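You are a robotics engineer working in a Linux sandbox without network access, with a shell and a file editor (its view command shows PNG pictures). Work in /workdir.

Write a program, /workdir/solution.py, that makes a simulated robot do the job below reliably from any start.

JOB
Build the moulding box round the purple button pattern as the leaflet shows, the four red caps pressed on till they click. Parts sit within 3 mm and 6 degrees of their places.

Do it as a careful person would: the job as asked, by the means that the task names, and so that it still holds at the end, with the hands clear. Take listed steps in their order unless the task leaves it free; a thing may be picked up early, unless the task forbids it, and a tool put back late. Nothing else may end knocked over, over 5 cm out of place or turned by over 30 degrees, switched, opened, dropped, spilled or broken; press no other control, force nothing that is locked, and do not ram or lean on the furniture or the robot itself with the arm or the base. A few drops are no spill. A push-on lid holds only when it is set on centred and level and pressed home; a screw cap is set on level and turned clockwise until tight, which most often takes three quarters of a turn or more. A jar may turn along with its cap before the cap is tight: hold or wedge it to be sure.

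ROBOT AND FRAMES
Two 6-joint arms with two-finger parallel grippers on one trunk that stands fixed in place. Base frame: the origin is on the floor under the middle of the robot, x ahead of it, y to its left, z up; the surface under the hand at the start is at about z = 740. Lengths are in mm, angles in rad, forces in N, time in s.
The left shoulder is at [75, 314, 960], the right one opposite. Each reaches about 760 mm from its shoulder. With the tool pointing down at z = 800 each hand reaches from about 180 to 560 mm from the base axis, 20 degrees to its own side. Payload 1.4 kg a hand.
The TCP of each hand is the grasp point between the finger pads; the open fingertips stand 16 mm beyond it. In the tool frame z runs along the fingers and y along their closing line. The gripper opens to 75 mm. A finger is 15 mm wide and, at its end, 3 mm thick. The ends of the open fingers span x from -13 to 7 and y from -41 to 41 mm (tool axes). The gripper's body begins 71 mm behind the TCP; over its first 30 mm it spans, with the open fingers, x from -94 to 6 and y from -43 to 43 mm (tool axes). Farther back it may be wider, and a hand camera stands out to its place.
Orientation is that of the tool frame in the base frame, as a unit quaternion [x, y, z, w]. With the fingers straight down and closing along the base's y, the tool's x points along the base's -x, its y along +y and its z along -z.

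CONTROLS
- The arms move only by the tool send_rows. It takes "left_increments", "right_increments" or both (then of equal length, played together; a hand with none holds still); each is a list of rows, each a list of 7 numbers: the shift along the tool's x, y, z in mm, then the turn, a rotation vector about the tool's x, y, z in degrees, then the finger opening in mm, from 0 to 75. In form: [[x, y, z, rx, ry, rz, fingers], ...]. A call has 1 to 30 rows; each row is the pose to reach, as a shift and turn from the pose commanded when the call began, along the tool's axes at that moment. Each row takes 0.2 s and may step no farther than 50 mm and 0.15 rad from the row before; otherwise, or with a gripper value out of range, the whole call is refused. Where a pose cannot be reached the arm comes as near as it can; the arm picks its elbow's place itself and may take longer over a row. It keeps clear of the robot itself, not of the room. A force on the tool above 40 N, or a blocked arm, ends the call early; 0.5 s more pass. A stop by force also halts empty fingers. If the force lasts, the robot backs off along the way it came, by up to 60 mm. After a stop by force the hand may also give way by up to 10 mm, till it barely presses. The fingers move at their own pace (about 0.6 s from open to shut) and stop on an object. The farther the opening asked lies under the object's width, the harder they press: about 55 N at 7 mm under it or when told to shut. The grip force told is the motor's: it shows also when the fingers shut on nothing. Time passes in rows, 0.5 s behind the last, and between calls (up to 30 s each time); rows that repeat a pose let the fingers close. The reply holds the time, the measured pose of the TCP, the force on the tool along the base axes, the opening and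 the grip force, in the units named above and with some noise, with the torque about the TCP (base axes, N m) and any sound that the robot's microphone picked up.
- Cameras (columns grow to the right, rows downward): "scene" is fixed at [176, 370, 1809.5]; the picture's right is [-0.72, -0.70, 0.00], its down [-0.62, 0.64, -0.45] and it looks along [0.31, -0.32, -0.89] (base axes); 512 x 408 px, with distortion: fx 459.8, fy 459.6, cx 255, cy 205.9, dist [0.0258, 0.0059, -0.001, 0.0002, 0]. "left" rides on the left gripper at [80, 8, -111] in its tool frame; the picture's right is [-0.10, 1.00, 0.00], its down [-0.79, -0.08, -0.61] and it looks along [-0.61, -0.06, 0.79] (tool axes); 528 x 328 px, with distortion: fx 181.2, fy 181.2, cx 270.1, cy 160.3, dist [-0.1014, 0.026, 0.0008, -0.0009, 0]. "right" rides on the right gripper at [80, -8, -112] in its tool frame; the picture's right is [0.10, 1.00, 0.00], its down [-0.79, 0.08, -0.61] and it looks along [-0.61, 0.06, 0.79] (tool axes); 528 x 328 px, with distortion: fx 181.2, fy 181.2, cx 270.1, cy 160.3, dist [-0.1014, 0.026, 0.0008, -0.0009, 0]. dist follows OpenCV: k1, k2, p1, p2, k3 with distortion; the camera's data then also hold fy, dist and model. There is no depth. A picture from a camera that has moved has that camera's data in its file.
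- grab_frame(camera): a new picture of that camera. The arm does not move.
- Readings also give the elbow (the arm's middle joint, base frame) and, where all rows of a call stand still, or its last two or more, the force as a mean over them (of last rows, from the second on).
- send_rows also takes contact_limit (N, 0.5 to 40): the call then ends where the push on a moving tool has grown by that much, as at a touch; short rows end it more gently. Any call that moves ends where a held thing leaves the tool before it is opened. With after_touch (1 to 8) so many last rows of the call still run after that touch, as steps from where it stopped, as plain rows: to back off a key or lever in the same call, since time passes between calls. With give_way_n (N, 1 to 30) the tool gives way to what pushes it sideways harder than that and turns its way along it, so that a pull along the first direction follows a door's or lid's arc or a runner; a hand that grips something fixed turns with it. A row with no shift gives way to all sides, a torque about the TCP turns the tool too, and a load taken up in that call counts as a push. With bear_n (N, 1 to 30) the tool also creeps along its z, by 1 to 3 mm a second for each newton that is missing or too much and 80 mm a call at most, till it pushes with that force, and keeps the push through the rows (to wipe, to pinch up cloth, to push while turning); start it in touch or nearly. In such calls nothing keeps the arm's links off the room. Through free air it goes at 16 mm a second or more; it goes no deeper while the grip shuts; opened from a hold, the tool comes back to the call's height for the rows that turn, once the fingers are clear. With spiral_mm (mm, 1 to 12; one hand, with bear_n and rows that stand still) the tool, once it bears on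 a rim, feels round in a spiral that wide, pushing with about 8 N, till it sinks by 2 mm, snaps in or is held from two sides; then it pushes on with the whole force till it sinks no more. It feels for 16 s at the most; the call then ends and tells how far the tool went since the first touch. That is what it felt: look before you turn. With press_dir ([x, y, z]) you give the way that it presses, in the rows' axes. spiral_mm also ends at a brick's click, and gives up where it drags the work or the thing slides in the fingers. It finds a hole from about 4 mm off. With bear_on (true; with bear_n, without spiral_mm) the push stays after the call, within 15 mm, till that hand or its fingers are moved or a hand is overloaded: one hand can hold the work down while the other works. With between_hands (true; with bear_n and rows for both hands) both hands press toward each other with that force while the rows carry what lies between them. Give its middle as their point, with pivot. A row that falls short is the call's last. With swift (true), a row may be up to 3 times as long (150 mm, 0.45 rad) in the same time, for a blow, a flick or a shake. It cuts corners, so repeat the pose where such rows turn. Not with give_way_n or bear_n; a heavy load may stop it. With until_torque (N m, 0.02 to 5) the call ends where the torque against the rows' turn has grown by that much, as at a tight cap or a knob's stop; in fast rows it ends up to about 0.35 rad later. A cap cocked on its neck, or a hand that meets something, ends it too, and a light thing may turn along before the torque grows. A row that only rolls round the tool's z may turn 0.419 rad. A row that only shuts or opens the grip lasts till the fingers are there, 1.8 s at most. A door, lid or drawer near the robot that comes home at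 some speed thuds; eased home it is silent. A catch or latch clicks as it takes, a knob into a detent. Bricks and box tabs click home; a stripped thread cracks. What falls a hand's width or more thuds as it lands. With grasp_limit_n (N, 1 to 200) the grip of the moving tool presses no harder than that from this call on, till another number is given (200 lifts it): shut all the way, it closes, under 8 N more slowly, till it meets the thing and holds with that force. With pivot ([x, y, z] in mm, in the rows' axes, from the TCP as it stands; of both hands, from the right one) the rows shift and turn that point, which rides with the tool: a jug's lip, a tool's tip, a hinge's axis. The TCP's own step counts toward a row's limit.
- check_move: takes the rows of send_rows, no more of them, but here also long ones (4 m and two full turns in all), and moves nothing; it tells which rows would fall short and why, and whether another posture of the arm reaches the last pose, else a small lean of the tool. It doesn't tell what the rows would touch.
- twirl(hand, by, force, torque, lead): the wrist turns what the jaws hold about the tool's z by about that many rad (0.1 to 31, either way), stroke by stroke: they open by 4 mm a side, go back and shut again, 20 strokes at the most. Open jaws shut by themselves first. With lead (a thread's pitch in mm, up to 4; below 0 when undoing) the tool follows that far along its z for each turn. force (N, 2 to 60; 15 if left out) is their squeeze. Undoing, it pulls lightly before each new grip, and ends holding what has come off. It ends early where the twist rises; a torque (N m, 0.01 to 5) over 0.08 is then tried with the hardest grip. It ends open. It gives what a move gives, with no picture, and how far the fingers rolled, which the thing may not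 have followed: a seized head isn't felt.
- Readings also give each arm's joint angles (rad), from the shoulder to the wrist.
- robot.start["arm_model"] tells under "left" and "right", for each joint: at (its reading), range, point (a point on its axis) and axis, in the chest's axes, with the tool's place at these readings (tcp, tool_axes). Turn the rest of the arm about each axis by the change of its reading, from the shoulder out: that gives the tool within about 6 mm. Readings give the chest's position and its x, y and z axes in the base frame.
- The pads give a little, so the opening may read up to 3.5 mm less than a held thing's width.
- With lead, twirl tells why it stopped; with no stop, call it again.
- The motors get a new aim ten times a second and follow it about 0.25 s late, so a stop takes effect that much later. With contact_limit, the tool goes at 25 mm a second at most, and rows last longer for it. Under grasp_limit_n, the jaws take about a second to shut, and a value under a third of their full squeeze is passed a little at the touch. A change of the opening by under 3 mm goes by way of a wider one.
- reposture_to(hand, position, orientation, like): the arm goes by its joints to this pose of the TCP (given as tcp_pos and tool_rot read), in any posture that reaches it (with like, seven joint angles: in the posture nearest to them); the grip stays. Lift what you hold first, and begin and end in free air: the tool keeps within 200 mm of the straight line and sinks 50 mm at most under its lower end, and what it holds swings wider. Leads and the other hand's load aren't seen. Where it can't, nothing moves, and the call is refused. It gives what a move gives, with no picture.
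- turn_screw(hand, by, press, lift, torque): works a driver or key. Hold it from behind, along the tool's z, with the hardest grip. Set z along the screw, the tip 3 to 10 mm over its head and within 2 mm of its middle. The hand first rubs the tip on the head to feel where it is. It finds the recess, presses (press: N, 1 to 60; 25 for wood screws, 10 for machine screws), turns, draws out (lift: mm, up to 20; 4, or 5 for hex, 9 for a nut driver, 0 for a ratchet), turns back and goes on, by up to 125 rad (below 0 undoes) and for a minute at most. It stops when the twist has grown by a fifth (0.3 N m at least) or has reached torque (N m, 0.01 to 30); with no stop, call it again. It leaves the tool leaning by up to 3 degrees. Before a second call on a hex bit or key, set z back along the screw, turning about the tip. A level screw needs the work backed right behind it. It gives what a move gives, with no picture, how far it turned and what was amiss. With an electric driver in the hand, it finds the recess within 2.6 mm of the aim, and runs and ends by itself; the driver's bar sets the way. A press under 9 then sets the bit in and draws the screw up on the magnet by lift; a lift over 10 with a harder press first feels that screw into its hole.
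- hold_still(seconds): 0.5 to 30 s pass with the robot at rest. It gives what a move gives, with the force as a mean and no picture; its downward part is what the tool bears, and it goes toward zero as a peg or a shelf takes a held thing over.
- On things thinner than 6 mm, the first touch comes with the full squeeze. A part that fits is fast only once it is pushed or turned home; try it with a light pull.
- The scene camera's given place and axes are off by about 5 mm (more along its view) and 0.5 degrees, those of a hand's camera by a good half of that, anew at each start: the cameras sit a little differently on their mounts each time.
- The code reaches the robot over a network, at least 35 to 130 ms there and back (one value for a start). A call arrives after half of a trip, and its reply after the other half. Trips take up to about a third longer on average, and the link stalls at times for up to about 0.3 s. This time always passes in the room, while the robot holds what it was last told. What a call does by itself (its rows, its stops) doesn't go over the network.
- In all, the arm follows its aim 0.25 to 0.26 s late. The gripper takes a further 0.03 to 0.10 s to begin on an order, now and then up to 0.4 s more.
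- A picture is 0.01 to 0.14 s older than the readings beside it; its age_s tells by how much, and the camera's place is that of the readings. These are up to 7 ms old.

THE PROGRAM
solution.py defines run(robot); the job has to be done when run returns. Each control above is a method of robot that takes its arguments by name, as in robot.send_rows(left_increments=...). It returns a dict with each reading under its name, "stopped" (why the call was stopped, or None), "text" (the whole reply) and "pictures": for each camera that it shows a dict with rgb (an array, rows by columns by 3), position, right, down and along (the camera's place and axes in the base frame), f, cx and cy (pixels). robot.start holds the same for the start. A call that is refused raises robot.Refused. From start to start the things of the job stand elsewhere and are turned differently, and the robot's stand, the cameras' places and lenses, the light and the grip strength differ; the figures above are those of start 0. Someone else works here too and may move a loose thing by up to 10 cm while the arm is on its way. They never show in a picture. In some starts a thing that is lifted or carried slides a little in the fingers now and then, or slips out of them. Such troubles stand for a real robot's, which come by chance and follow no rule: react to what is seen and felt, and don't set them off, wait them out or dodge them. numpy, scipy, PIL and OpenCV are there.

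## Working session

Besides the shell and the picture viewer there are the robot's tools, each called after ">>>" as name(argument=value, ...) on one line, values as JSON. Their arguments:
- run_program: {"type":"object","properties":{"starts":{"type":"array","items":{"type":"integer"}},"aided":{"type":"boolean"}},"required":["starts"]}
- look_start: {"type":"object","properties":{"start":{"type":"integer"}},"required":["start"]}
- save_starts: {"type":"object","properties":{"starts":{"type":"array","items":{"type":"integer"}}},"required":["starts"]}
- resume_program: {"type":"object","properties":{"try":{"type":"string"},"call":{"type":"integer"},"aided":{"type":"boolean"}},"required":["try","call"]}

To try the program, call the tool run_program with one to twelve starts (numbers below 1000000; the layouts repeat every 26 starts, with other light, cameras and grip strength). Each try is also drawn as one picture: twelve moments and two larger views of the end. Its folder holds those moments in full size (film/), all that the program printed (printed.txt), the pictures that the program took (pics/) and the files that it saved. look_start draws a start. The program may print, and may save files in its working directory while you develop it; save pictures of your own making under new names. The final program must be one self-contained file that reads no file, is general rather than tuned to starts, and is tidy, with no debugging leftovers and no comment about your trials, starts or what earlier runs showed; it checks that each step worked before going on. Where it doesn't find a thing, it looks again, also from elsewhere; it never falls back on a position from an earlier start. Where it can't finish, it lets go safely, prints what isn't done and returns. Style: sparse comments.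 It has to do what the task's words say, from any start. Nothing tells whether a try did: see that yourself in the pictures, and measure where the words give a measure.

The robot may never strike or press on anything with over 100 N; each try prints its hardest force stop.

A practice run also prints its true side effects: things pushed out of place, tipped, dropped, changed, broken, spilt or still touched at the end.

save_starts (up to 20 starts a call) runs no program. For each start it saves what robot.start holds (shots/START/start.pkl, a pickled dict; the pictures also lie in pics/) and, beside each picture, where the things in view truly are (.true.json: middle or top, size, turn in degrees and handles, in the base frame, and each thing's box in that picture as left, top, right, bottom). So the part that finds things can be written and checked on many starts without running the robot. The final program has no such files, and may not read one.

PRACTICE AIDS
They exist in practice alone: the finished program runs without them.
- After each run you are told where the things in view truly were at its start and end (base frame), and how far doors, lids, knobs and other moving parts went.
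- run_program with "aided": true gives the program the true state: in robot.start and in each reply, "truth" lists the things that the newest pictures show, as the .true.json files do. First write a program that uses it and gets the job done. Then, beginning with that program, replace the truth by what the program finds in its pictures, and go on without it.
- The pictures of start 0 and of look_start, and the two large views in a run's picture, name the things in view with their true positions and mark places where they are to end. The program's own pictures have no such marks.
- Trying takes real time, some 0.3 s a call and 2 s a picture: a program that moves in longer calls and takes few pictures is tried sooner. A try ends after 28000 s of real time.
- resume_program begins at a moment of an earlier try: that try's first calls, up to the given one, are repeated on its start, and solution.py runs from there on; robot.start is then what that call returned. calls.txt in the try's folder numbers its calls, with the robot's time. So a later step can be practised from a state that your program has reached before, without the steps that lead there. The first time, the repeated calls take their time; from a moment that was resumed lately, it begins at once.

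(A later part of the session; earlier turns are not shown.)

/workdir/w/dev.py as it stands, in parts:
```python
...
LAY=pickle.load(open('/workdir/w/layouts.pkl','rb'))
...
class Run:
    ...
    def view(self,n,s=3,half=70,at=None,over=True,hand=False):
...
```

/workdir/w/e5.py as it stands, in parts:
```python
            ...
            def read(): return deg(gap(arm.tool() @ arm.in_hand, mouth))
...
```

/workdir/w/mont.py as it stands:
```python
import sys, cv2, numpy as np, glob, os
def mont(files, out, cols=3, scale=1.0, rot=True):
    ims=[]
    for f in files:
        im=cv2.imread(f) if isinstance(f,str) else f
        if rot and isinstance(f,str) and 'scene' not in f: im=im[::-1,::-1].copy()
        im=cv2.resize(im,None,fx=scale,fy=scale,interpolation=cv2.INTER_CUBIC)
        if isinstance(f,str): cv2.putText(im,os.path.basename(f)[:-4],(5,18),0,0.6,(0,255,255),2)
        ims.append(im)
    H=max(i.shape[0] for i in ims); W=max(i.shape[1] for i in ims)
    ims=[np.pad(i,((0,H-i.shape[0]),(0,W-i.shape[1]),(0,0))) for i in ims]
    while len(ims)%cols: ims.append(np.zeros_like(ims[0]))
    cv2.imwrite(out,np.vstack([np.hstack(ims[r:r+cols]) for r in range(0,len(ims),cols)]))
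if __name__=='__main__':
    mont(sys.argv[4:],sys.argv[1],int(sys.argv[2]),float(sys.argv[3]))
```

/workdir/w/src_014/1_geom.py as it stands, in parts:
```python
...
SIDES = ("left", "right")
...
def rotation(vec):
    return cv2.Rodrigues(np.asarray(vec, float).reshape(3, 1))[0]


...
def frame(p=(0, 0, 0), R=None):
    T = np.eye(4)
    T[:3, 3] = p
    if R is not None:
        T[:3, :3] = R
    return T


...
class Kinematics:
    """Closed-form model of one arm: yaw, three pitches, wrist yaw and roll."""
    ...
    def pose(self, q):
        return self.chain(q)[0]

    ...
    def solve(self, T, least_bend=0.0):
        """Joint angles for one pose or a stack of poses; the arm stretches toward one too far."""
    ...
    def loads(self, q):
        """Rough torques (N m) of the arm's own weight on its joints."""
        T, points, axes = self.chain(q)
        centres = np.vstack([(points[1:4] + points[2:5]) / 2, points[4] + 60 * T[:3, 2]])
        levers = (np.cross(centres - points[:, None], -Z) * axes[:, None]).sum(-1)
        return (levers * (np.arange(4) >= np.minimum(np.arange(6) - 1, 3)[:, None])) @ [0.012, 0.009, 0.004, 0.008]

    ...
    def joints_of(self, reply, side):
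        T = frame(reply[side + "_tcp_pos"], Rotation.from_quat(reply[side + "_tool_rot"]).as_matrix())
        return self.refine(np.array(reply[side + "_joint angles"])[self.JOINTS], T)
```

View /workdir/w/a.png

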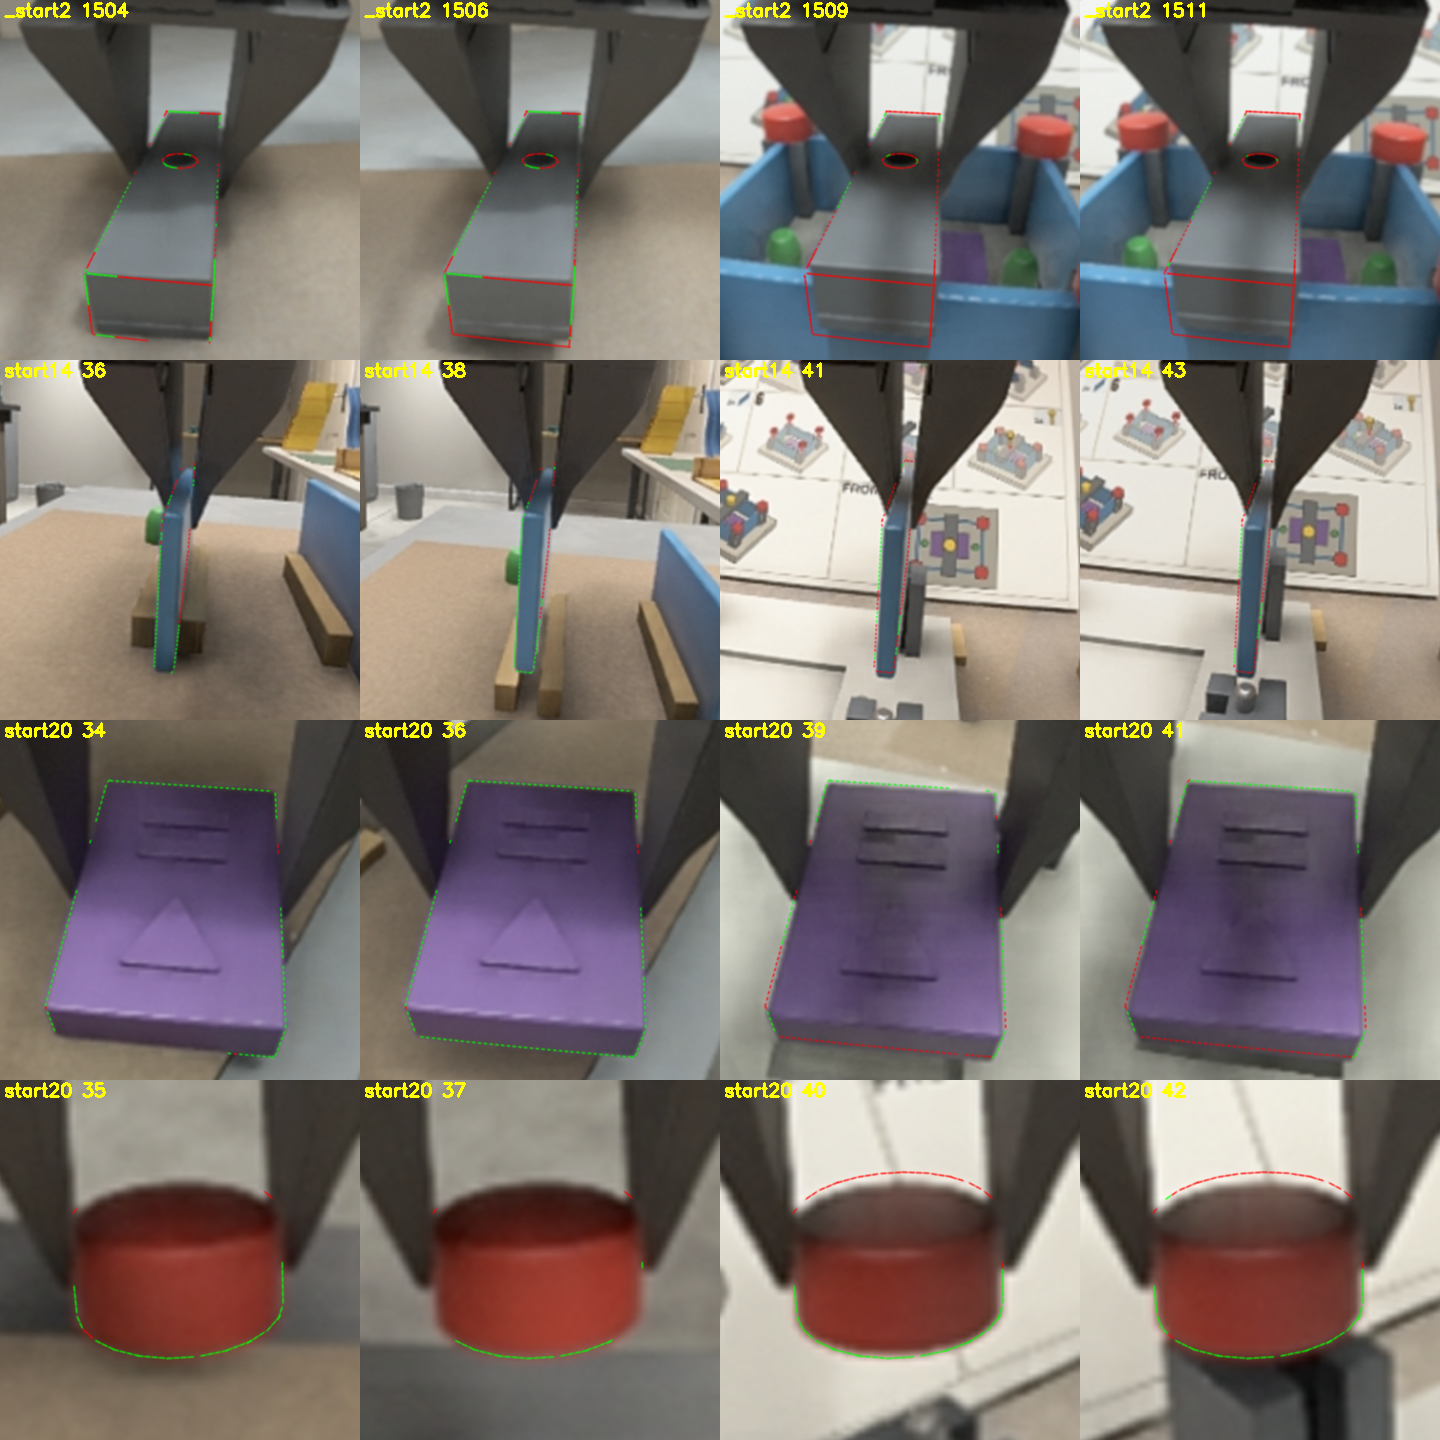

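```bash
cd /workdir; grep -vE "kick|settle|gauge|ALIGN|SLID" runs/017_start3/trace.txt | tail -60 | cut -c1-200; echo; grep -vE "kick|settle|gauge|ALIGN|SLID" runs/017_start5/trace.txt | tail -50 | cut -c1-200
```

```text
[303 506s] FETCH cap right 1.54 [ 106.53 -250.66    7.01] lean 24.00 opening 46 rise 21.47
[305 515s] look right q 0.97 549 [-0.07  0.88 -0.32  0.13 -0.02 -0.13] sd [0.11 0.1  0.11 0.03 0.06 0.03]
[305 515s] locate cap 0.00 0 [0. 0. 0. 0. 0. 0.]
[309 529s] look left q 0.95 876 [ 0.03 -0.34  0.   -0.01  0.02  0.06] sd [0.28 0.32 0.33 0.04 0.06 0.03]
[311 532s] look left q 0.96 961 [ 0.03 -0.21 -0.04 -0.08  0.02 -0.1 ] sd [0.24 0.21 0.25 0.03 0.05 0.02]
[313 536s] look left q 0.94 508 [-0.22 -0.19  0.2  -0.06  0.02 -0.01] sd [0.27 0.4  0.36 0.05 0.06 0.05]
[315 539s] look left q 0.95 593 [-0.07  0.26  0.08  0.06  0.01  0.03] sd [0.39 0.33 0.42 0.04 0.07 0.04]
[318 549s] look right q 0.96 846 [ 0.52 -0.03 -0.03  0.   -0.04  0.03] sd [0.23 0.19 0.21 0.03 0.05 0.03]
[320 553s] look right q 0.93 705 [ 0.38  0.04  0.2  -0.03  0.05 -0.05] sd [0.23 0.24 0.2  0.05 0.05 0.03]
[322 556s] look right q 0.93 556 [-0.19 -0.03 -0.25  0.05  0.06  0.02] sd [0.27 0.38 0.38 0.04 0.06 0.04]
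[324 560s] look right q 0.95 699 [ 0.03 -0.12  0.52  0.11 -0.1  -0.08] sd [0.3  0.32 0.35 0.05 0.06 0.04]
[326 563s] found cap [ 106.63 -250.32    7.01] 0.00
[326 563s] FETCH cap right 1.54 [ 106.63 -250.32    7.01] lean 24.00 opening 46 rise 21.47
[328 574s] look right q 0.97 562 [-0.06  0.72 -0.24  0.08 -0.02 -0.11] sd [0.1  0.1  0.11 0.03 0.06 0.03]
[328 574s] locate cap 0.00 0 [0. 0. 0. 0. 0. 0.]
[332 588s] look left q 0.95 880 [-0.15 -0.19  0.   -0.01  0.04  0.08] sd [0.27 0.32 0.32 0.04 0.06 0.03]
[334 592s] look left q 0.96 979 [-0.02 -0.56  0.01 -0.06  0.03 -0.11] sd [0.23 0.2  0.25 0.03 0.05 0.02]
[336 595s] look left q 0.94 508 [-0.33 -0.22  0.2  -0.07  0.04  0.03] sd [0.27 0.41 0.35 0.05 0.06 0.05]
[338 598s] look left q 0.93 587 [0.14 0.25 0.07 0.1  0.01 0.06] sd [0.38 0.33 0.4  0.04 0.07 0.04]
[341 609s] look right q 0.96 861 [ 0.45 -0.34 -0.06 -0.13 -0.07  0.02] sd [0.23 0.19 0.21 0.03 0.05 0.03]
[343 613s] look right q 0.94 712 [ 0.21 -0.26  0.27 -0.05  0.04 -0.02] sd [0.22 0.24 0.2  0.05 0.05 0.03]
[345 617s] look right q 0.92 553 [-0.25 -0.1  -0.31  0.06  0.09  0.06] sd [0.27 0.37 0.37 0.04 0.06 0.04]
[347 620s] look right q 0.96 679 [ 0.01 -0.24  0.4   0.07 -0.07 -0.08] sd [0.3  0.32 0.35 0.05 0.06 0.04]
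[349 624s] found cap [ 106.21 -250.39    7.01] 0.00
[349 624s] FETCH cap right 1.54 [ 106.21 -250.39    7.01] lean 24.00 opening 46 rise 21.47
[351 636s] look right q 0.96 551 [-0.08  0.29 -0.25 -0.11 -0.   -0.16] sd [0.1  0.1  0.11 0.03 0.06 0.03]
[351 636s] locate cap 0.00 0 [0. 0. 0. 0. 0. 0.]
[355 651s] look left q 0.95 880 [-0.05 -0.17 -0.13  0.    0.04  0.05] sd [0.27 0.32 0.32 0.04 0.06 0.03]
[357 655s] look left q 0.96 976 [ 0.11 -0.36  0.05 -0.1  -0.02 -0.1 ] sd [0.24 0.2  0.25 0.03 0.05 0.02]
[359 658s] look left q 0.95 503 [-0.04 -0.34  0.05 -0.06  0.02 -0.08] sd [0.27 0.4  0.35 0.05 0.06 0.05]
[361 662s] look left q 0.94 585 [ 0.13  0.4  -0.05  0.11 -0.    0.07] sd [0.38 0.33 0.4  0.04 0.07 0.04]
[364 672s] look right q 0.96 874 [ 0.5  -0.22 -0.12  0.   -0.03  0.05] sd [0.23 0.18 0.21 0.03 0.05 0.03]
[366 676s] look right q 0.93 712 [ 0.04 -0.16  0.17 -0.03  0.07 -0.02] sd [0.22 0.24 0.2  0.05 0.05 0.03]
[368 680s] look right q 0.93 534 [-0.23  0.05 -0.39  0.05  0.09  0.05] sd [0.26 0.37 0.36 0.04 0.06 0.04]
[370 684s] look right q 0.96 692 [ 0.13 -0.18  0.41  0.07 -0.08 -0.1 ] sd [0.3  0.31 0.34 0.05 0.06 0.04]
[372 687s] found cap [ 106.56 -250.26    7.01] 0.00
[372 687s] FETCH cap right 1.54 [ 106.56 -250.26    7.01] lean 24.00 opening 46 rise 21.47
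[374 698s] look right q 0.98 508 [ 0.07  0.31 -0.19 -0.02 -0.06  0.04] sd [0.09 0.1  0.1  0.03 0.06 0.04]
[374 698s] locate cap 0.00 0 [0. 0. 0. 0. 0. 0.]
[378 712s] look left q 0.96 879 [-0.08 -0.16  0.01  0.04  0.01  0.07] sd [0.27 0.31 0.32 0.04 0.06 0.03]
[380 716s] look left q 0.96 980 [ 0.02 -0.14  0.05 -0.09  0.04 -0.08] sd [0.23 0.2  0.25 0.03 0.05 0.02]
[382 720s] look left q 0.94 519 [-0.2  -0.24  0.16 -0.05  0.03 -0.09] sd [0.27 0.39 0.35 0.05 0.06 0.04]
[384 724s] look left q 0.94 609 [ 0.1   0.28 -0.12  0.06  0.01  0.07] sd [0.37 0.32 0.39 0.04 0.07 0.04]
[387 734s] look right q 0.96 860 [ 0.39 -0.32 -0.02 -0.03 -0.05  0.03] sd [0.23 0.19 0.21 0.03 0.05 0.03]
[389 738s] look right q 0.94 709 [ 0.2  -0.08  0.15  0.    0.02 -0.06] sd [0.22 0.24 0.2  0.04 0.05 0.03]
[391 742s] look right q 0.93 547 [-0.23  0.04 -0.17  0.07  0.04  0.02] sd [0.26 0.38 0.36 0.04 0.06 0.04]
[393 745s] look right q 0.96 698 [-0.09 -0.14  0.43  0.11 -0.06 -0.07] sd [0.29 0.31 0.34 0.05 0.06 0.03]
[395 749s] found cap [ 106.77 -250.56    7.01] 0.00
[395 749s] FETCH cap right 1.55 [ 106.77 -250.56    7.01] lean 24.00 opening 46 rise 21.47
[397 761s] look right q 0.96 565 [-0.07  0.69 -0.24  0.04 -0.03 -0.12] sd [0.1  0.1  0.12 0.03 0.06 0.03]
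[397 761s] locate cap 0.00 0 [0. 0. 0. 0. 0. 0.]
[397 761s] Traceback (most recent call last):
  File "solution.py", line 1913, in run
    try: f(TAP)
         ~^^^^^
  File "solution.py", line 1952, in run
    goal = tool @ arm.in_hand; kind = arm.held.kind; arm.snapped = False
                  ^^^^^^^^^^^
AttributeError: 'NoneType' object has no attribute 'in_hand'


[536 770s] FETCH cap right 0.48 [ -56.04 -165.85    7.  ] lean 0.03 opening 46 rise 21.21
[538 778s] look right q 0.93 1014 [ 2.86  0.81 -0.26  0.2   0.04  0.  ] sd [0.08 0.11 0.07 0.03 0.03 0.03]
[538 778s] locate cap 0.49 79 [ 1.34  2.58 -0.12 -0.93  0.69 -1.83]
[539 778s] found cap [ -59.12 -167.17   13.89] 90.00
[539 778s] FETCH cap right 2.44 [ -59.12 -167.17   13.89] lean 48.00 opening 46 rise 34.33
[542 789s] look right q 0.92 686 [ 0.65  0.51  0.34  0.07 -0.09  0.19] sd [0.21 0.2  0.18 0.03 0.05 0.04]
[542 789s] locate cap 0.24 91 [  0.76   0.91  -0.13   0.15   1.28 -11.66]
[546 803s] look left q 0.97 886 [ 1.87 -0.13  0.07 -0.09 -0.14  0.08] sd [0.29 0.29 0.3  0.03 0.06 0.03]
[548 806s] look left q 0.94 1109 [ 1.64 -0.25 -0.09 -0.08 -0.07  0.03] sd [0.22 0.19 0.24 0.03 0.05 0.02]
[550 809s] look left q 0.92 575 [ 0.77 -0.55 -0.16 -0.1   0.15  0.04] sd [0.29 0.39 0.35 0.04 0.06 0.04]
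[552 812s] look left q 0.95 725 [ 0.63  0.05  0.11  0.06 -0.09  0.09] sd [0.38 0.32 0.39 0.04 0.06 0.04]
[555 823s] look right q 0.95 748 [ 0.47 -0.62  0.28 -0.06 -0.09  0.02] sd [0.28 0.29 0.29 0.03 0.06 0.04]
[557 827s] look right q 0.94 821 [ 1.    0.14  0.59  0.09 -0.02  0.17] sd [0.3  0.27 0.29 0.04 0.05 0.03]
[559 830s] look right q 0.94 473 [ 0.09  0.3  -0.03  0.01 -0.01  0.11] sd [0.27 0.39 0.33 0.04 0.06 0.04]
[561 834s] look right q 0.96 739 [-0.13 -0.89  0.7  -0.12 -0.02  0.02] sd [0.31 0.32 0.36 0.04 0.06 0.03]
[563 837s] found cap [ -58.59 -162.42   13.89] 90.00
[563 837s] FETCH cap right 2.79 [ -58.59 -162.42   13.89] lean 36.00 opening 46 rise 34.33
[566 849s] look right q 0.91 867 [ 0.56  0.81 -0.18 -0.06  0.11 -0.13] sd [0.03 0.03 0.03 0.03 0.02 0.02]
[566 849s] locate cap 1.00 97 [-0.71 -0.4  -0.35  1.6   0.17 -2.57]
[566 849s]   again 1.00 97 [-0.01 -0.07 -0.28  1.48  0.19 -0.2 ] [ -59.31 -162.89   13.5 ] 88.45
[574 859s] look right q 0.80 824 [ 1.54 -0.51 -0.18 -0.28  0.17 -0.14] sd [0.05 0.03 0.03 0.03 0.02 0.05]
[574 859s] locate cap 1.00 160 [ 0.08 -0.14  0.08  1.53  0.07  0.51]
[574 859s]   again 1.00 160 [ 0.    0.04 -0.2   2.08 -0.    0.25] [ -59.23 -162.98   13.57] 87.90
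[581 866s] look right q 0.80 760 [-0.29  0.49 -1.09  0.04  0.12  0.16] sd [0.02 0.03 0.03 0.03 0.02 0.02]
[581 866s] locate cap 1.00 113 [-0.14  0.25  0.07  1.15 -0.   -0.12]
[581 866s]   again 1.00 112 [-0.    0.08 -0.13  1.69  0.07  0.09] [ -59.37 -162.65   13.64] 88.29
[588 874s] look right q 0.09 809 [ 0.03 -0.05  0.22 -0.04  0.02 -0.01] sd [0.08 0.07 0.08 0.04 0.04 0.04]
[588 874s] locate cap 0.77 143 [-0.02 -0.01  0.02  0.35 -0.11 -1.71]
[588 874s]   again 0.78 143 [ 0.01  0.06 -0.14  0.77 -0.12 -0.4 ] [ -59.38 -162.6    13.65] 89.38
[588 874s] shut 5.24 46.20 28
[591 878s] FETCH cap right 3.32 [ -59.38 -162.6    13.65] lean 23.55 opening 46 rise 35.14
[593 885s] look right q 0.98 712 [ 0.17 -0.03 -0.11  0.22 -0.03 -0.08] sd [0.04 0.04 0.06 0.03 0.02 0.02]
[593 885s] locate cap 1.00 95 [10.14  1.44 -0.1   2.42 -0.08  2.66]
[593 885s]   again 1.00 95 [-0.02  0.1  -0.14  2.48  0.31 -0.12] [ -49.25 -161.05   13.63] 87.46
[593 885s] FETCH cap right 3.23 [ -49.25 -161.05   13.63] lean 21.59 opening 46 rise 34.89
[595 890s] look right q 0.96 801 [ 0.3   0.06  0.88  0.06 -0.09 -0.03] sd [0.04 0.05 0.06 0.03 0.02 0.02]
[595 890s] locate cap 1.00 89 [-0.01 -0.04 -0.05  1.29  0.36 -1.02]
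[595 890s]   again 1.00 89 [-0.04  0.25 -0.02  2.16  0.38 -0.22] [ -49.3  -160.84   13.76] 87.82
[603 900s] look right q 0.44 1079 [ 0.51 -0.43 -0.41 -0.07  0.21 -0.1 ] sd [0.03 0.08 0.05 0.04 0.02 0.04]
[603 900s] locate cap 0.58 183 [ 0.73 -6.39  0.27  0.18  0.24  1.07]
[603 900s]   again 0.58 176 [ 0.15 -1.33 -0.48  0.77  0.54 -0.24] [ -48.43 -168.56   13.3 ] 89.21
[604 902s] Traceback (most recent call last):
  File "solution.py", line 1913, in run
    try: f(TAP)
         ~^^^^^
  File "solution.py", line 1952, in run
    goal = tool @ arm.in_hand; kind = arm.held.kind; arm.snapped = False
                  ^^^^^^^^^^^
AttributeError: 'NoneType' object has no attribute 'in_hand'
```

```bash
cd /workdir; python3 - <<'E'
exec(open('/workdir/w/dev.py').read())
ims=[]
r=Run('017_start3'); ims+=[r.view(305,2,0,None,True)]
r=Run('017_start5'); ims+=[r.view(n,2,0,None,True) for n in (538,574,588)]
mont([cv2.resize(i,None,fx=0.7,fy=0.7,interpolation=cv2.INTER_AREA) for i in ims],'/workdir/w/a.png',2)
E
grep -E "TEXT|\] look" runs/017_start5/trace.txt | awk '{print}' | cut -c1-120 | sed -n '60,140p' | grep -E "TEXT|q 0\.[0-8]"
```

```text
[348 526s] look right q 0.00 0 [0. 0. 0. 0. 0. 0.] sd [1.68 1.29 1.59 0.51 0.52 0.51]
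[351 529s] look right q 0.41 409 [-0.47  0.7  -0.1   0.02  0.05  0.47] sd [0.79 0.09 0.49 0.1  0.13 0.04]
[369 553s] look right q 0.87 440 [ 2.63 -1.13  0.51 -0.09  0.04 -0.29] sd [0.1  0.1  0.13 0.04 0.05 0.03]
[396 588s] TEXT heard: snap
[429 646s] look right q 0.65 608 [-0.89  0.91  0.57  0.32  0.18  0.04] sd [0.17 0.31 0.18 0.07 0.06 0.07]
[431 648s] look right q 0.85 572 [ 1.45  0.91  0.95  0.14 -0.34  0.09] sd [0.11 0.16 0.13 0.04 0.05 0.03]
[526 750s] TEXT heard: snap
[574 859s] look right q 0.80 824 [ 1.54 -0.51 -0.18 -0.28  0.17 -0.14] sd [0.05 0.03 0.03 0.03 0.02 0.05]
[581 866s] look right q 0.80 760 [-0.29  0.49 -1.09  0.04  0.12  0.16] sd [0.02 0.03 0.03 0.03 0.02 0.02]
[588 874s] look right q 0.09 809 [ 0.03 -0.05  0.22 -0.04  0.02 -0.01] sd [0.08 0.07 0.08 0.04 0.04 0.04]
[603 900s] look right q 0.44 1079 [ 0.51 -0.43 -0.41 -0.07  0.21 -0.1 ] sd [0.03 0.08 0.05 0.04 0.02 0.04]
```

View /workdir/w/a.png

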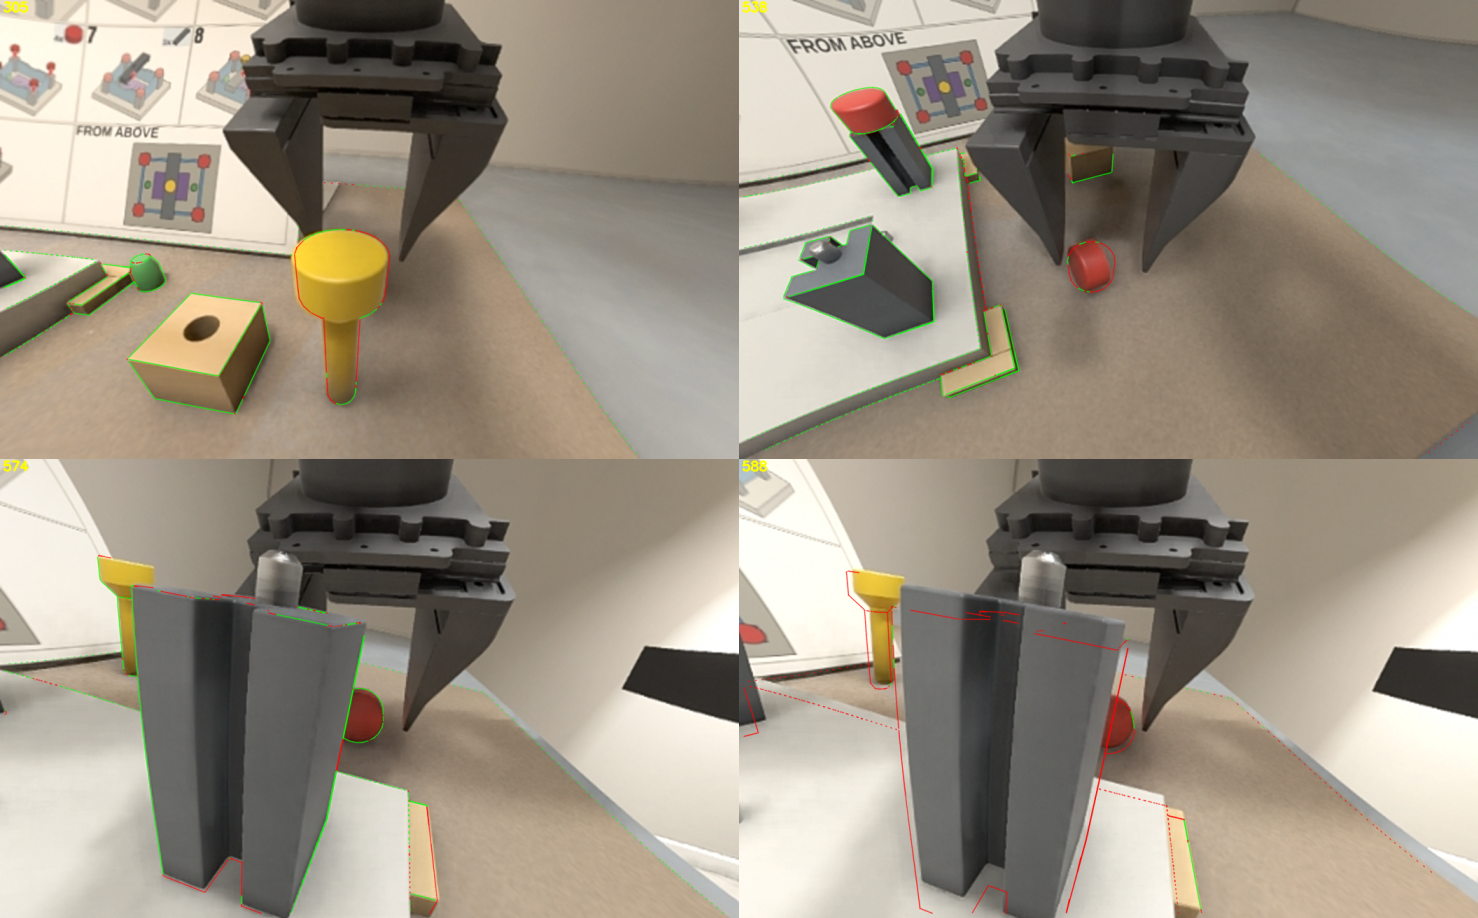

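```bash
cd /workdir; awk -F'[[ ]' '$2>=563 && $2<=604' runs/017_start5/trace.txt | cut -c1-180; python3 - <<'E'
exec(open('/workdir/w/dev.py').read())
r=Run('017_start5')
for n in (566,574,581,588,603):
    k=r.kept[n]; print(n,k['pose'][:3,3],k['tool'][:3,3],k['tool'][:3,2], r.log[n-1][2]['right_contact_force'])
print([ (t['name'],t['centre'],t['tilt']) for t in LAY[5] if 'cap' in t['name']])
E
```

```text
[563 837s] found cap [ -58.59 -162.42   13.89] 90.00
[563 837s] FETCH cap right 2.79 [ -58.59 -162.42   13.89] lean 36.00 opening 46 rise 34.33
[566 849s] look right q 0.91 867 [ 0.56  0.81 -0.18 -0.06  0.11 -0.13] sd [0.03 0.03 0.03 0.03 0.02 0.02]
[566 849s] locate cap 1.00 97 [-0.71 -0.4  -0.35  1.6   0.17 -2.57]
[566 849s]   again 1.00 97 [-0.01 -0.07 -0.28  1.48  0.19 -0.2 ] [ -59.31 -162.89   13.5 ] 88.45
[567 851s] settle [-6.51  6.84  2.36  1.13  1.28  0.21]
[568 852s] settle [-8.97  0.93 -6.66 -0.84  0.83  0.39]
[569 854s] settle [-4.78  3.04 -3.4  -1.01 -0.19  0.62]
[570 855s] kick [13.7   4.5  10.1   1.81  7.5   7.38] [12.73  9.99  7.27  6.67 35.23 15.81]
[570 855s] settle [-2.79  7.24 -0.8   1.14 -0.1   0.35]
[571 856s] settle [-9.29 -1.37 -5.54 -1.13  0.73  0.36]
[572 858s] settle [-2.    1.5  -3.93 -0.63 -0.84  0.49]
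[573 859s] kick [  0.     0.    13.77 -12.65 -11.43  -0.44] [-3.71 -0.9  14.27 -1.    0.32 -0.22]
[574 859s] look right q 0.80 824 [ 1.54 -0.51 -0.18 -0.28  0.17 -0.14] sd [0.05 0.03 0.03 0.03 0.02 0.05]
[574 859s] locate cap 1.00 160 [ 0.08 -0.14  0.08  1.53  0.07  0.51]
[574 859s]   again 1.00 160 [ 0.    0.04 -0.2   2.08 -0.    0.25] [ -59.23 -162.98   13.57] 87.90
[574 859s] settle [ 1.86  4.62 -0.97 -0.02 -1.54  1.27]
[575 860s] kick [  0.     0.     0.   -16.32 -16.71  -9.01] [ -3.03   2.53 -14.98 -13.86 -14.63  -6.42]
[575 860s] settle [-4.04  0.8  -1.98 -1.39 -0.6   1.37]
[576 861s] kick [12.11  1.49 11.9   1.6  17.47  1.07] [11.72 -3.22  5.17 -1.8  40.13  9.1 ]
[576 861s] settle [-5.76  4.74 -3.    0.61  0.3   0.78]
[577 863s] settle [-1.    3.19 -0.51 -0.09 -1.04  0.49]
[578 864s] kick [  0.     0.     0.    -2.37 -16.88  -1.41] [ -1.71   2.12  -8.92   1.87 -14.02   0.06]
[578 864s] settle [-1.99  0.08 -1.4  -0.95 -0.95  0.73]
[579 865s] kick [ 0.    0.    6.41 -1.18 -3.67 -1.47] [-5.97 -5.32  1.46 -7.46  0.44 -1.76]
[579 865s] settle [-3.7   0.97 -1.38 -1.09 -0.64  0.82]
[580 866s] kick [  0.     0.     6.05   3.54 -11.45  -3.67] [ -2.5   -1.24 -16.18   5.31  -0.27  -0.4 ]
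[581 866s] look right q 0.80 760 [-0.29  0.49 -1.09  0.04  0.12  0.16] sd [0.02 0.03 0.03 0.03 0.02 0.02]
[581 866s] locate cap 1.00 113 [-0.14  0.25  0.07  1.15 -0.   -0.12]
[581 866s]   again 1.00 112 [-0.    0.08 -0.13  1.69  0.07  0.09] [ -59.37 -162.65   13.64] 88.29
[581 866s] settle [-7.97  1.73 -6.29 -1.77  0.41  1.01]
[582 868s] kick [15.93  9.62 16.18  5.46 13.6   5.75] [12.85  8.6  -0.89  4.47 44.14 19.78]
[582 868s] settle [-9.86  5.91 -6.78  0.57  1.47  0.78]
[583 870s] settle [-1.41  6.16 -1.43  0.26 -0.67  0.45]
[584 871s] settle [-1.93  2.24 -1.78 -0.91 -0.85  0.37]
[585 872s] kick [  0.     0.     4.74  -3.01 -14.73   0.64] [-1.07 -4.47  3.61 -6.62  0.44  0.04]
[585 872s] settle [-2.49  2.05 -1.19 -0.97 -0.65  0.36]
[586 873s] kick [  0.     0.     0.     4.18 -15.91  -0.52] [ -3.16   1.38 -12.7   19.05 -14.49  -0.53]
[586 873s] settle [-1.13  0.96 -3.94 -1.58 -1.24  0.72]
[587 874s] kick [10.93  7.11  6.85 -6.52 19.21  9.44] [ 7.63  4.79  2.11 -5.99 47.22 14.56]
[588 874s] look right q 0.09 809 [ 0.03 -0.05  0.22 -0.04  0.02 -0.01] sd [0.08 0.07 0.08 0.04 0.04 0.04]
[588 874s] locate cap 0.77 143 [-0.02 -0.01  0.02  0.35 -0.11 -1.71]
[588 874s]   again 0.78 143 [ 0.01  0.06 -0.14  0.77 -0.12 -0.4 ] [ -59.38 -162.6    13.65] 89.38
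[588 874s] shut 5.24 46.20 28
[591 878s] FETCH cap right 3.32 [ -59.38 -162.6    13.65] lean 23.55 opening 46 rise 35.14
[593 885s] look right q 0.98 712 [ 0.17 -0.03 -0.11  0.22 -0.03 -0.08] sd [0.04 0.04 0.06 0.03 0.02 0.02]
[593 885s] locate cap 1.00 95 [10.14  1.44 -0.1   2.42 -0.08  2.66]
[593 885s]   again 1.00 95 [-0.02  0.1  -0.14  2.48  0.31 -0.12] [ -49.25 -161.05   13.63] 87.46
[593 885s] FETCH cap right 3.23 [ -49.25 -161.05   13.63] lean 21.59 opening 46 rise 34.89
[595 890s] look right q 0.96 801 [ 0.3   0.06  0.88  0.06 -0.09 -0.03] sd [0.04 0.05 0.06 0.03 0.02 0.02]
[595 890s] locate cap 1.00 89 [-0.01 -0.04 -0.05  1.29  0.36 -1.02]
[595 890s]   again 1.00 89 [-0.04  0.25 -0.02  2.16  0.38 -0.22] [ -49.3  -160.84   13.76] 87.82
[596 892s] settle [ 1.83  3.35  4.8   0.51 -0.98  0.04]
[597 893s] kick [  0.     0.   -21.89  19.26 -13.2    0.05] [ -7.57  -3.88 -58.33  29.29 -11.99  -3.09]
[597 893s] settle [-10.37  -2.73  -8.96  -0.69   0.43  -0.02]
[598 894s] settle [-2.13  1.47 -2.72 -0.24 -0.96  0.18]
[599 896s] kick [  0.     0.    10.48  -8.77 -10.9    0.09] [-3.33 -0.48 15.7  -1.59 -9.97  0.23]
[599 896s] settle [ 2.8   2.93  0.92 -0.53 -1.88  0.43]
[600 897s] kick [ 0.    0.   -5.35 -7.4  -8.92 -2.59] [ -3.46  -0.6  -31.32  -3.07 -10.61  -2.79]
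[600 897s] settle [-8.23 -1.3  -6.18 -1.74 -0.24  0.49]
[601 898s] settle [-0.2   2.96 -0.78 -1.43 -1.83  0.11]
[602 900s] kick [10.57  0.    0.   -1.14 10.1   8.6 ] [ 8.36  0.74 -1.92 -0.15 20.08  8.99]
[603 900s] look right q 0.44 1079 [ 0.51 -0.43 -0.41 -0.07  0.21 -0.1 ] sd [0.03 0.08 0.05 0.04 0.02 0.04]
[603 900s] locate cap 0.58 183 [ 0.73 -6.39  0.27  0.18  0.24  1.07]
[603 900s]   again 0.58 176 [ 0.15 -1.33 -0.48  0.77  0.54 -0.24] [ -48.43 -168.56   13.3 ] 89.21
[604 902s] Traceback (most recent call last):
566 [-81.73 -33.54  88.19] [ -58.65 -160.33   46.81] [ 0.07 -0.59 -0.8 ] [0.7, -0.3, 3.0]
574 [-69.89 -32.37  70.19] [ -60.7  -158.55   22.09] [-0.08 -0.56 -0.82] [-10.8, -4.2, -0.3]
581 [-62.19 -30.49  78.3 ] [ -51.23 -155.5    27.58] [-0.06 -0.54 -0.84] [-11.4, -5.3, 0.4]
588 [-65.53 -34.22  70.66] [ -53.7  -161.24   25.41] [-0.06 -0.58 -0.81] [-11.7, -6.1, 0.8]
603 [-64.35 -46.6   97.72] [ -47.79 -158.94   24.05] [ 0.05 -0.36 -0.93] [-3.4, 0.0, -0.8]
[('red post cap', [557.0, -160.0, 756.0], 0), ('red post cap', [498.0, -193.0, 756.0], 0), ('red post cap', [403.0, -95.0, 756.0], 0), ('red post cap', [388.0, -153.0, 756.0], 0)]
```

```bash
cd /workdir; cat > w/d1.py <<'E'
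exec(open('/workdir/w/dev.py').read())
def series(name,side):
    r=Run(name); s=r.log[0][2]; kin=Kinematics(s['arm_model'][side],s['chest position']); T=kin.pose(kin.joints_of(s,side)); q0=kin.joints_of(s,side); out=[]
    for n,(f,kw,rep) in enumerate(r.log):
        if f=='reposture_to' and kw['hand']==side: T=frame(kw['position'],Rotation.from_quat(kw['orientation']).as_matrix()); tag='REPOSE'
        elif f=='send_rows' and side+'_increments' in kw:
            row=kw[side+'_increments'][-1]; T=T@frame(row[:3],rotation(np.radians(row[3:6]))); tag=('g' if 'give_way_n' in kw else ' ')+str(len(kw[side+'_increments']))
        else: continue
        q=kin.joints_of(rep,side); out.append((n,tag,kin.solve(T)-q,q-q0,q,kin.loads(q))); q0=q
    return out
if __name__=='__main__':
    for n,tag,e,d,q,L in series(sys.argv[1],sys.argv[2]):
        if tag=='REPOSE' or np.abs(d).max()>0.05 or len(sys.argv)>3 and int(sys.argv[3])<=n<=int(sys.argv[4]): print(n,tag,'lag',np.round(e*1000).astype(int),'moved',np.round(d*1000).astype(int),'q',q)
E
python3 w/d1.py 017_start5 right 566 580
```

```text
3  10 lag [-10  16 -18  23 -19  15] moved [-360   43  -73   16   -2  234] q [-0.91  0.16  1.69  1.31  1.57 -0.3 ]
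4 REPOSE lag [-3 -6  1  1 -3  0] moved [ 0 -1 -1  1  1  0] q [-0.91  0.15  1.69  1.31  1.57 -0.3 ]
15  26 lag [  8  17 -11 -27  20  12] moved [1498  317 -444 -201  156  761] q [0.59 0.47 1.24 1.11 1.73 0.46]
17  14 lag [ -5  31 -33 -18 -16 -15] moved [-581  212  -99 -233 -167 -494] q [ 0.01  0.68  1.14  0.87  1.56 -0.03]
19  11 lag [  5 -19   6 -21   1 -15] moved [ 460 -484  638   56   -1  -16] q [ 0.47  0.2   1.78  0.93  1.56 -0.05]
21  10 lag [ -9 -24  10 -15  17  12] moved [-577  -42   53  -59   16  -12] q [-0.11  0.16  1.83  0.87  1.58 -0.06]
23  13 lag [ -8 -29 -20  22 -15 -16] moved [-804   -7 -147  437   -9 -239] q [-0.91  0.15  1.69  1.31  1.57 -0.3 ]
110  25 lag [27 -6 14 -3 24 21] moved [ 1594   284   503 -1343   443   953] q [ 0.68  0.43  2.19 -0.04  2.01  0.66]
112 g3 lag [ 18  16   4 -12  16  28] moved [ 38  67 -13   3  67 117] q [ 0.72  0.5   2.18 -0.03  2.08  0.77]
138  6 lag [ 11 -51 -27  46   1   5] moved [-10 -67 -20  89  -1  -3] q [0.69 0.43 2.15 0.05 2.05 0.78]
140  26 lag [  5   8  22 -19 -17  -5] moved [ -280   522 -1184   518  -247  -508] q [0.41 0.95 0.96 0.57 1.8  0.28]
142 g4 lag [ 22  10  19 -13  19  20] moved [  9   0  55 -72   8  10] q [0.42 0.95 1.02 0.5  1.81 0.29]
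149 g4 lag [ 12 -29  -6  -3  26   4] moved [  25  -34  123 -124  108    3] q [0.45 0.91 1.13 0.38 1.88 0.27]
150 g4 lag [ 13 -31  -8   2  18   8] moved [  26  -37  108 -119   89   51] q [0.47 0.87 1.24 0.26 1.97 0.32]
151 g4 lag [ 15 -31  -6  -3  24   8] moved [ 17 -28  83 -96  71  52] q [0.49 0.84 1.33 0.17 2.04 0.38]
152 g4 lag [ 13 -30  -7  -4  18   9] moved [ 17 -17  61 -78  67  37] q [0.51 0.82 1.39 0.09 2.11 0.41]
153 g4 lag [ 13 -28 -11   2  19  11] moved [ 13  -9  46 -66  50  23] q [0.52 0.81 1.43 0.02 2.16 0.43]
158 g4 lag [  9 -20  -3 -26  21  12] moved [  39   16   53 -131  155   36] q [ 0.58  0.83  1.54 -0.2   2.39  0.5 ]
159 g4 lag [  4 -16 -12 -11   8  16] moved [  29   30   16 -100  122    7] q [ 0.61  0.86  1.56 -0.3   2.51  0.5 ]
160 g4 lag [  3 -17  -8   0  -5   6] moved [ 18  31 -10 -72  90  -4] q [ 0.63  0.89  1.55 -0.37  2.6   0.5 ]
161 g4 lag [  6 -17  -5   3   2  12] moved [  9  25 -16 -44  52 -23] q [ 0.64  0.91  1.53 -0.41  2.66  0.48]
191 g9 lag [  1  40 -13 -25  -3 -24] moved [-147 -134  395 -340 -606  -99] q [ 0.52  0.83  1.95 -1.21  2.08  0.02]
244 g5 lag [ 16  35 -11  16  18  37] moved [ 15  27   2 -57  51 -35] q [ 0.53  0.84  1.96 -1.25  2.1  -0.02]
297 g6 lag [20 42 -8  1 15 60] moved [ 14  22  10 -59  59 -16] q [ 0.53  0.83  1.96 -1.24  2.1  -0.03]
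345 g10 lag [ 7 64 32 35 20 -2] moved [ -2   2 -19  50 -23   5] q [ 0.48  0.82  1.95 -1.15  1.9   0.04]
346 g10 lag [ 10  86  54  92  19 -16] moved [ -5   3 -26  68 -26  18] q [ 0.48  0.83  1.92 -1.08  1.87  0.06]
349 g5 lag [ 15 -62  13 -21   4   2] moved [-11 -32 -16  96  -4   2] q [ 0.46  0.78  1.9  -0.96  1.86  0.06]
350 g3 lag [ 28  57  38 -65  40  23] moved [  59   40   60 -213  223  -81] q [ 0.52  0.82  1.96 -1.17  2.09 -0.02]
352 g4 lag [ 25 -11  23   9  11  12] moved [ -30 -147   14  366 -107   95] q [ 0.49  0.68  1.97 -0.8   1.98  0.07]
353 g4 lag [ 22 -24   6  40   1  15] moved [ -49  -14 -100  222 -127   33] q [ 0.44  0.66  1.87 -0.58  1.85  0.1 ]
354 g4 lag [ 20 -17   7  35  -3  13] moved [-24  -3 -90 166 -74   5] q [ 0.42  0.66  1.78 -0.42  1.78  0.11]
355 g4 lag [11 -5  7 30 -1  6] moved [ -5  -1 -75 124 -45   0] q [ 0.41  0.66  1.7  -0.29  1.73  0.11]
356 g4 lag [  9 -44  16  31  -4   5] moved [ -4  54 -70  89 -21   0] q [ 0.41  0.71  1.64 -0.2   1.71  0.11]
357 g4 lag [  9 -24   2  28   5  15] moved [ -3  -3 -38  75 -16 -17] q [ 0.41  0.71  1.6  -0.13  1.7   0.09]
361 g4 lag [ 18 -28  16  17   3   7] moved [ -20   81 -115   68  -23   -1] q [0.38 0.79 1.42 0.02 1.66 0.08]
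362 g4 lag [ 15 -31  16  39  -1   5] moved [  0  28 -65  58  -7   0] q [0.38 0.82 1.36 0.08 1.65 0.08]
363 g4 lag [ 17 -13   9  24   3  14] moved [  4  -2 -37  68  -8 -12] q [0.39 0.82 1.32 0.15 1.64 0.07]
364 g4 lag [ 16 -36  28  17   0   6] moved [  1  36 -57  49  -1  -1] q [0.39 0.85 1.26 0.2  1.64 0.07]
388 g4 lag [ 15 -31  25  -4   8  10] moved [-17  44 -70  33 -17   2] q [0.39 0.86 1.24 0.25 1.66 0.08]
402 g6 lag [  8 -67 -13  37   2   7] moved [  -3  -26 -106  125    0   -2] q [0.39 0.9  1.01 0.5  1.65 0.05]
404  20 lag [ 11  -4  35 -10  14  29] moved [-122 -322  945 -484   50   91] q [0.27 0.57 1.96 0.02 1.7  0.14]
406 g3 lag [ 21  12  41   1 -15  -8] moved [  9  50   6 -92 -45 -65] q [ 0.28  0.62  1.96 -0.07  1.66  0.08]
414  5 lag [ 10 -66  -5  44   1   8] moved [ -5 -41 -31  60   0  -2] q [0.27 0.56 1.95 0.   1.66 0.07]
415  14 lag [25 -7 34 -8 15 31] moved [  45  224 -357  190   77  131] q [0.32 0.78 1.59 0.19 1.74 0.21]
417 g3 lag [ 27  26   9 -20  15  40] moved [ 21  27  -4  -8  73 135] q [0.34 0.81 1.59 0.18 1.81 0.34]
426  6 lag [  8 -65 -17  43  -1   9] moved [ -1 -53 -27  78   2   0] q [0.33 0.76 1.53 0.3  1.78 0.36]
428  23 lag [ 21   8   7   3 -14   1] moved [ 355  167 -517  334 -204 -415] q [ 0.68  0.93  1.01  0.63  1.58 -0.06]
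483 g6 lag [19 26  7  0 17 27] moved [ 48   0  62 -26 180 207] q [ 0.68  0.92  1.04  0.6   1.58 -0.04]
496 g3 lag [ 25 -63  14  -6  17  25] moved [ 16 -28  88 -41  42  21] q [ 0.68  0.9   1.04  0.6   1.58 -0.04]
532 g6 lag [  8 -54 -38  46  -1  10] moved [ -1 -35 -98 134   2  -1] q [ 0.65  0.89  0.95  0.71  1.45 -0.22]
534  30 lag [  6 -64  21  41   8  37] moved [-454 -146  306  303  133 1753] q [0.2  0.75 1.26 1.01 1.59 1.54]
535  13 lag [  8 -13  50 -17   6  19] moved [ -34  119  128 -197   10  146] q [0.17 0.87 1.38 0.81 1.6  1.68]
537  22 lag [ 22 -12  48 -15 -20  -5] moved [   38   135  -247   113   -21 -1061] q [0.2  1.   1.14 0.93 1.58 0.62]
540  30 lag [ 27 -17  37 -21 -12   0] moved [   63  -562  1149 -1410   -14  -703] q [ 0.27  0.44  2.29 -0.49  1.56 -0.08]
544  25 lag [-17 -34 -27  47  -1 -25] moved [-1168  -329  -606  1832    29  -199] q [-0.9   0.14  1.69  1.3   1.59 -0.28]
554  26 lag [ 23   3 -37   9  13  28] moved [1514  274 -331 -343  141  664] q [0.61 0.41 1.36 0.96 1.73 0.38]
556  12 lag [  4   5 -26  41 -20  -6] moved [-619   63  -83  -25 -149 -445] q [-0.    0.47  1.28  0.93  1.58 -0.06]
558  11 lag [ 26 -49   4   6 -20   3] moved [ 470 -259  518  -67  -12   28] q [ 0.47  0.21  1.79  0.87  1.57 -0.04]
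560  10 lag [  3 -45   6  44   5   6] moved [-581  -57   66    3   19  -35] q [-0.12  0.16  1.86  0.87  1.59 -0.07]
562  12 lag [-11 -32 -33  49 -28 -25] moved [-790  -22 -163  430   -8 -211] q [-0.91  0.13  1.7   1.3   1.58 -0.28]
564  30 lag [27  1 21  8  7 28] moved [1334  824 -527 -170  604 2137] q [0.43 0.96 1.17 1.13 2.18 1.85]
567 g5 lag [  6  11  30   8 -43  23] moved [ -31  200 -265  169  -52   11] q [0.4  1.16 0.9  1.3  2.13 1.87]
568 g4 lag [ 11 -21  32  14 -17  11] moved [ -3  -1 -46  35 -33 -14] q [0.39 1.16 0.86 1.33 2.1  1.85]
569 g4 lag [ 12 -20  15  18 -16   9] moved [-4 -2 16 -3 -9 -4] q [0.39 1.16 0.87 1.33 2.09 1.85]
570 g3 lag [  9 -27   5  14 -29   0] moved [13 10  7  7 35 16] q [0.4  1.17 0.88 1.34 2.13 1.86]
571 g4 lag [ 11 -23  31  18 -12  12] moved [ -3   1 -35   0 -32 -12] q [0.4  1.17 0.85 1.34 2.09 1.85]
572 g4 lag [ 11 -20  16   7 -12   8] moved [-4 -2 14 15 -3  0] q [0.4  1.16 0.86 1.35 2.09 1.85]
573 g3 lag [ 11 -21   2   7 -13   8] moved [-4 -1 14 -1  0  0] q [0.39 1.16 0.87 1.35 2.09 1.85]
575 g2 lag [ 11 -24  18  16  -4   6] moved [ -5   3 -15 -14 -14  -7] q [0.39 1.17 0.86 1.34 2.08 1.84]
576 g3 lag [  8 -17   9  22 -24   0] moved [12 -3  5 -2 40  9] q [0.4  1.16 0.86 1.33 2.12 1.85]
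577 g4 lag [  9 -23   1  17 -18  12] moved [ -2   1   9   1 -20 -14] q [0.4  1.16 0.87 1.34 2.1  1.84]
578 g2 lag [  9 -24  12  15  -5   7] moved [ -2   2  -9   2 -14   0] q [0.4  1.17 0.86 1.34 2.08 1.84]
579 g3 lag [ 14 -17   8  25  -6   9] moved [-6 -5  1 -7  0 -2] q [0.39 1.16 0.87 1.33 2.08 1.84]
580 g3 lag [ 10 -21  25  17 -13   5] moved [ -2  -1 -16   5   0   0] q [0.39 1.16 0.85 1.34 2.08 1.84]
591  6 lag [ 11 -68  -5 103  -4   8] moved [ -3 -34 -77  37   2   0] q [0.39 1.14 0.77 1.38 2.13 1.85]
592  15 lag [ 12   0  24   1 -27   1] moved [ -55 -308  580 -423 -136  -36] q [0.33 0.83 1.35 0.96 1.99 1.81]
594  3 lag [ 21  -5   7  -1 -29  -6] moved [  5  30 -77  -5 -35 -61] q [0.34 0.86 1.27 0.95 1.96 1.75]
596 g5 lag [ 28  -3  37 -14  -3  30] moved [  3  57  54 -75   2  27] q [0.34 0.92 1.32 0.88 1.96 1.78]
597 g3 lag [ 15 -21  41  10  -4  12] moved [ -8  -4 -58  29 -12  -3] q [0.33 0.91 1.27 0.91 1.95 1.77]
604  6 lag [ 10 -68   4  27  -3   9] moved [ -4 -46 -72 120   1  -1] q [0.33 0.87 1.22 1.02 1.94 1.77]
```

```bash
cd /workdir; python3 - <<'E'
__name__='x'
exec(open('/workdir/w/d1.py').read())
for name in ['017_start2','017_start17','017_start21','017_start9','017_start13','017_start20','017_start11','017_start14','014_start2']:
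  for side in SIDES:
    S=series(name,side); print(name,side, 'reposes',[s[0] for s in S if s[1]=='REPOSE'])
    # rigid-bias proxy: joints 1,5,6 lag minus nominal friction
    row=[]
    for n,tag,e,d,q,L in S:
        if tag[0]==' ' and int(tag)>8 and abs(d[0])>0.1: row.append(f"{n}:{int(1000*e[0]-7*np.sign(d[0]))}")
    print('   j1 bias',' '.join(row[:44]))
E
```

```text
017_start2 left reposes [2]
   j1 bias 1:0 6:-1 8:4 10:3 12:1 14:2 25:0
017_start2 right reposes [4]
   j1 bias 3:4 15:2 17:0 19:0 21:-3 23:0
017_start17 left reposes [2]
   j1 bias 1:4 6:0 8:4 10:3 12:4 14:-4 25:0 35:-7
017_start17 right reposes [4]
   j1 bias 3:5 15:-2 17:4 19:0 21:0 23:-2
017_start21 left reposes [2]
   j1 bias 1:1 6:-2 8:5 10:5 12:-1 14:1 25:-2 35:-7
017_start21 right reposes [4]
   j1 bias 3:0 15:-4 17:3 19:-2 21:-1 23:4
017_start9 left reposes [2]
   j1 bias 1:2 6:0 8:3 10:1 12:-1 14:1
017_start9 right reposes [4]
   j1 bias 3:0 15:0 17:6 19:-2 21:1 23:0 25:1 27:-1
017_start13 left reposes [2]
   j1 bias 1:3 6:0 8:0 10:-4 12:-1 14:2
017_start13 right reposes [4]
   j1 bias 3:-1 15:2 17:1 19:0 21:-3 23:-3 25:-10 37:3 38:2
017_start20 left reposes [2]
   j1 bias 1:0 6:-4 8:1 10:2 12:5 14:-1 25:-4 26:-2 38:5 39:4 80:-1
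017_start20 right reposes [4, 170]
   j1 bias 3:-1 15:2 17:5 19:1 21:0 23:3 81:0 91:1 123:3 134:-5 169:0 183:4
017_start11 left reposes [2, 27]
   j1 bias 1:-5 6:1 8:1 10:0 12:4 14:-6 25:-4 26:0 28:0 29:-1
017_start11 right reposes [4]
   j1 bias 3:7 15:0 17:0 19:1 21:4 23:-1 30:-2 42:-4
017_start14 left reposes [2]
   j1 bias 1:0 6:1 8:1 10:0 12:-2 14:-4
017_start14 right reposes [4]
   j1 bias 3:7 15:0 17:3 19:1 21:1 23:-4 25:-6 26:-2 39:2
014_start2 left reposes [2]
   j1 bias 1:-1 6:-1 8:5 10:4 12:3 14:4 52:-5 53:-1 66:0 203:0 280:0 295:-3 325:0 326:0 341:0 342:1 378:1 390:-2 487:3 499:1 520:-2 531:1 563:802
014_start2 right reposes [4]
   j1 bias 3:0 15:-2 17:1 19:0 21:-2 23:0 25:-3 39:2 40:-1 51:1 205:0 278:-1 565:0 577:7 741:-134 787:3 853:-426 881:892 931:-1213 976:-718 1217:-201 1218:-183 1220:-164 1221:41 1237:83 1283:-135 1459:275 1473:194 1476:276 1479:198 1507:-252 1542:534 1571:-290
```

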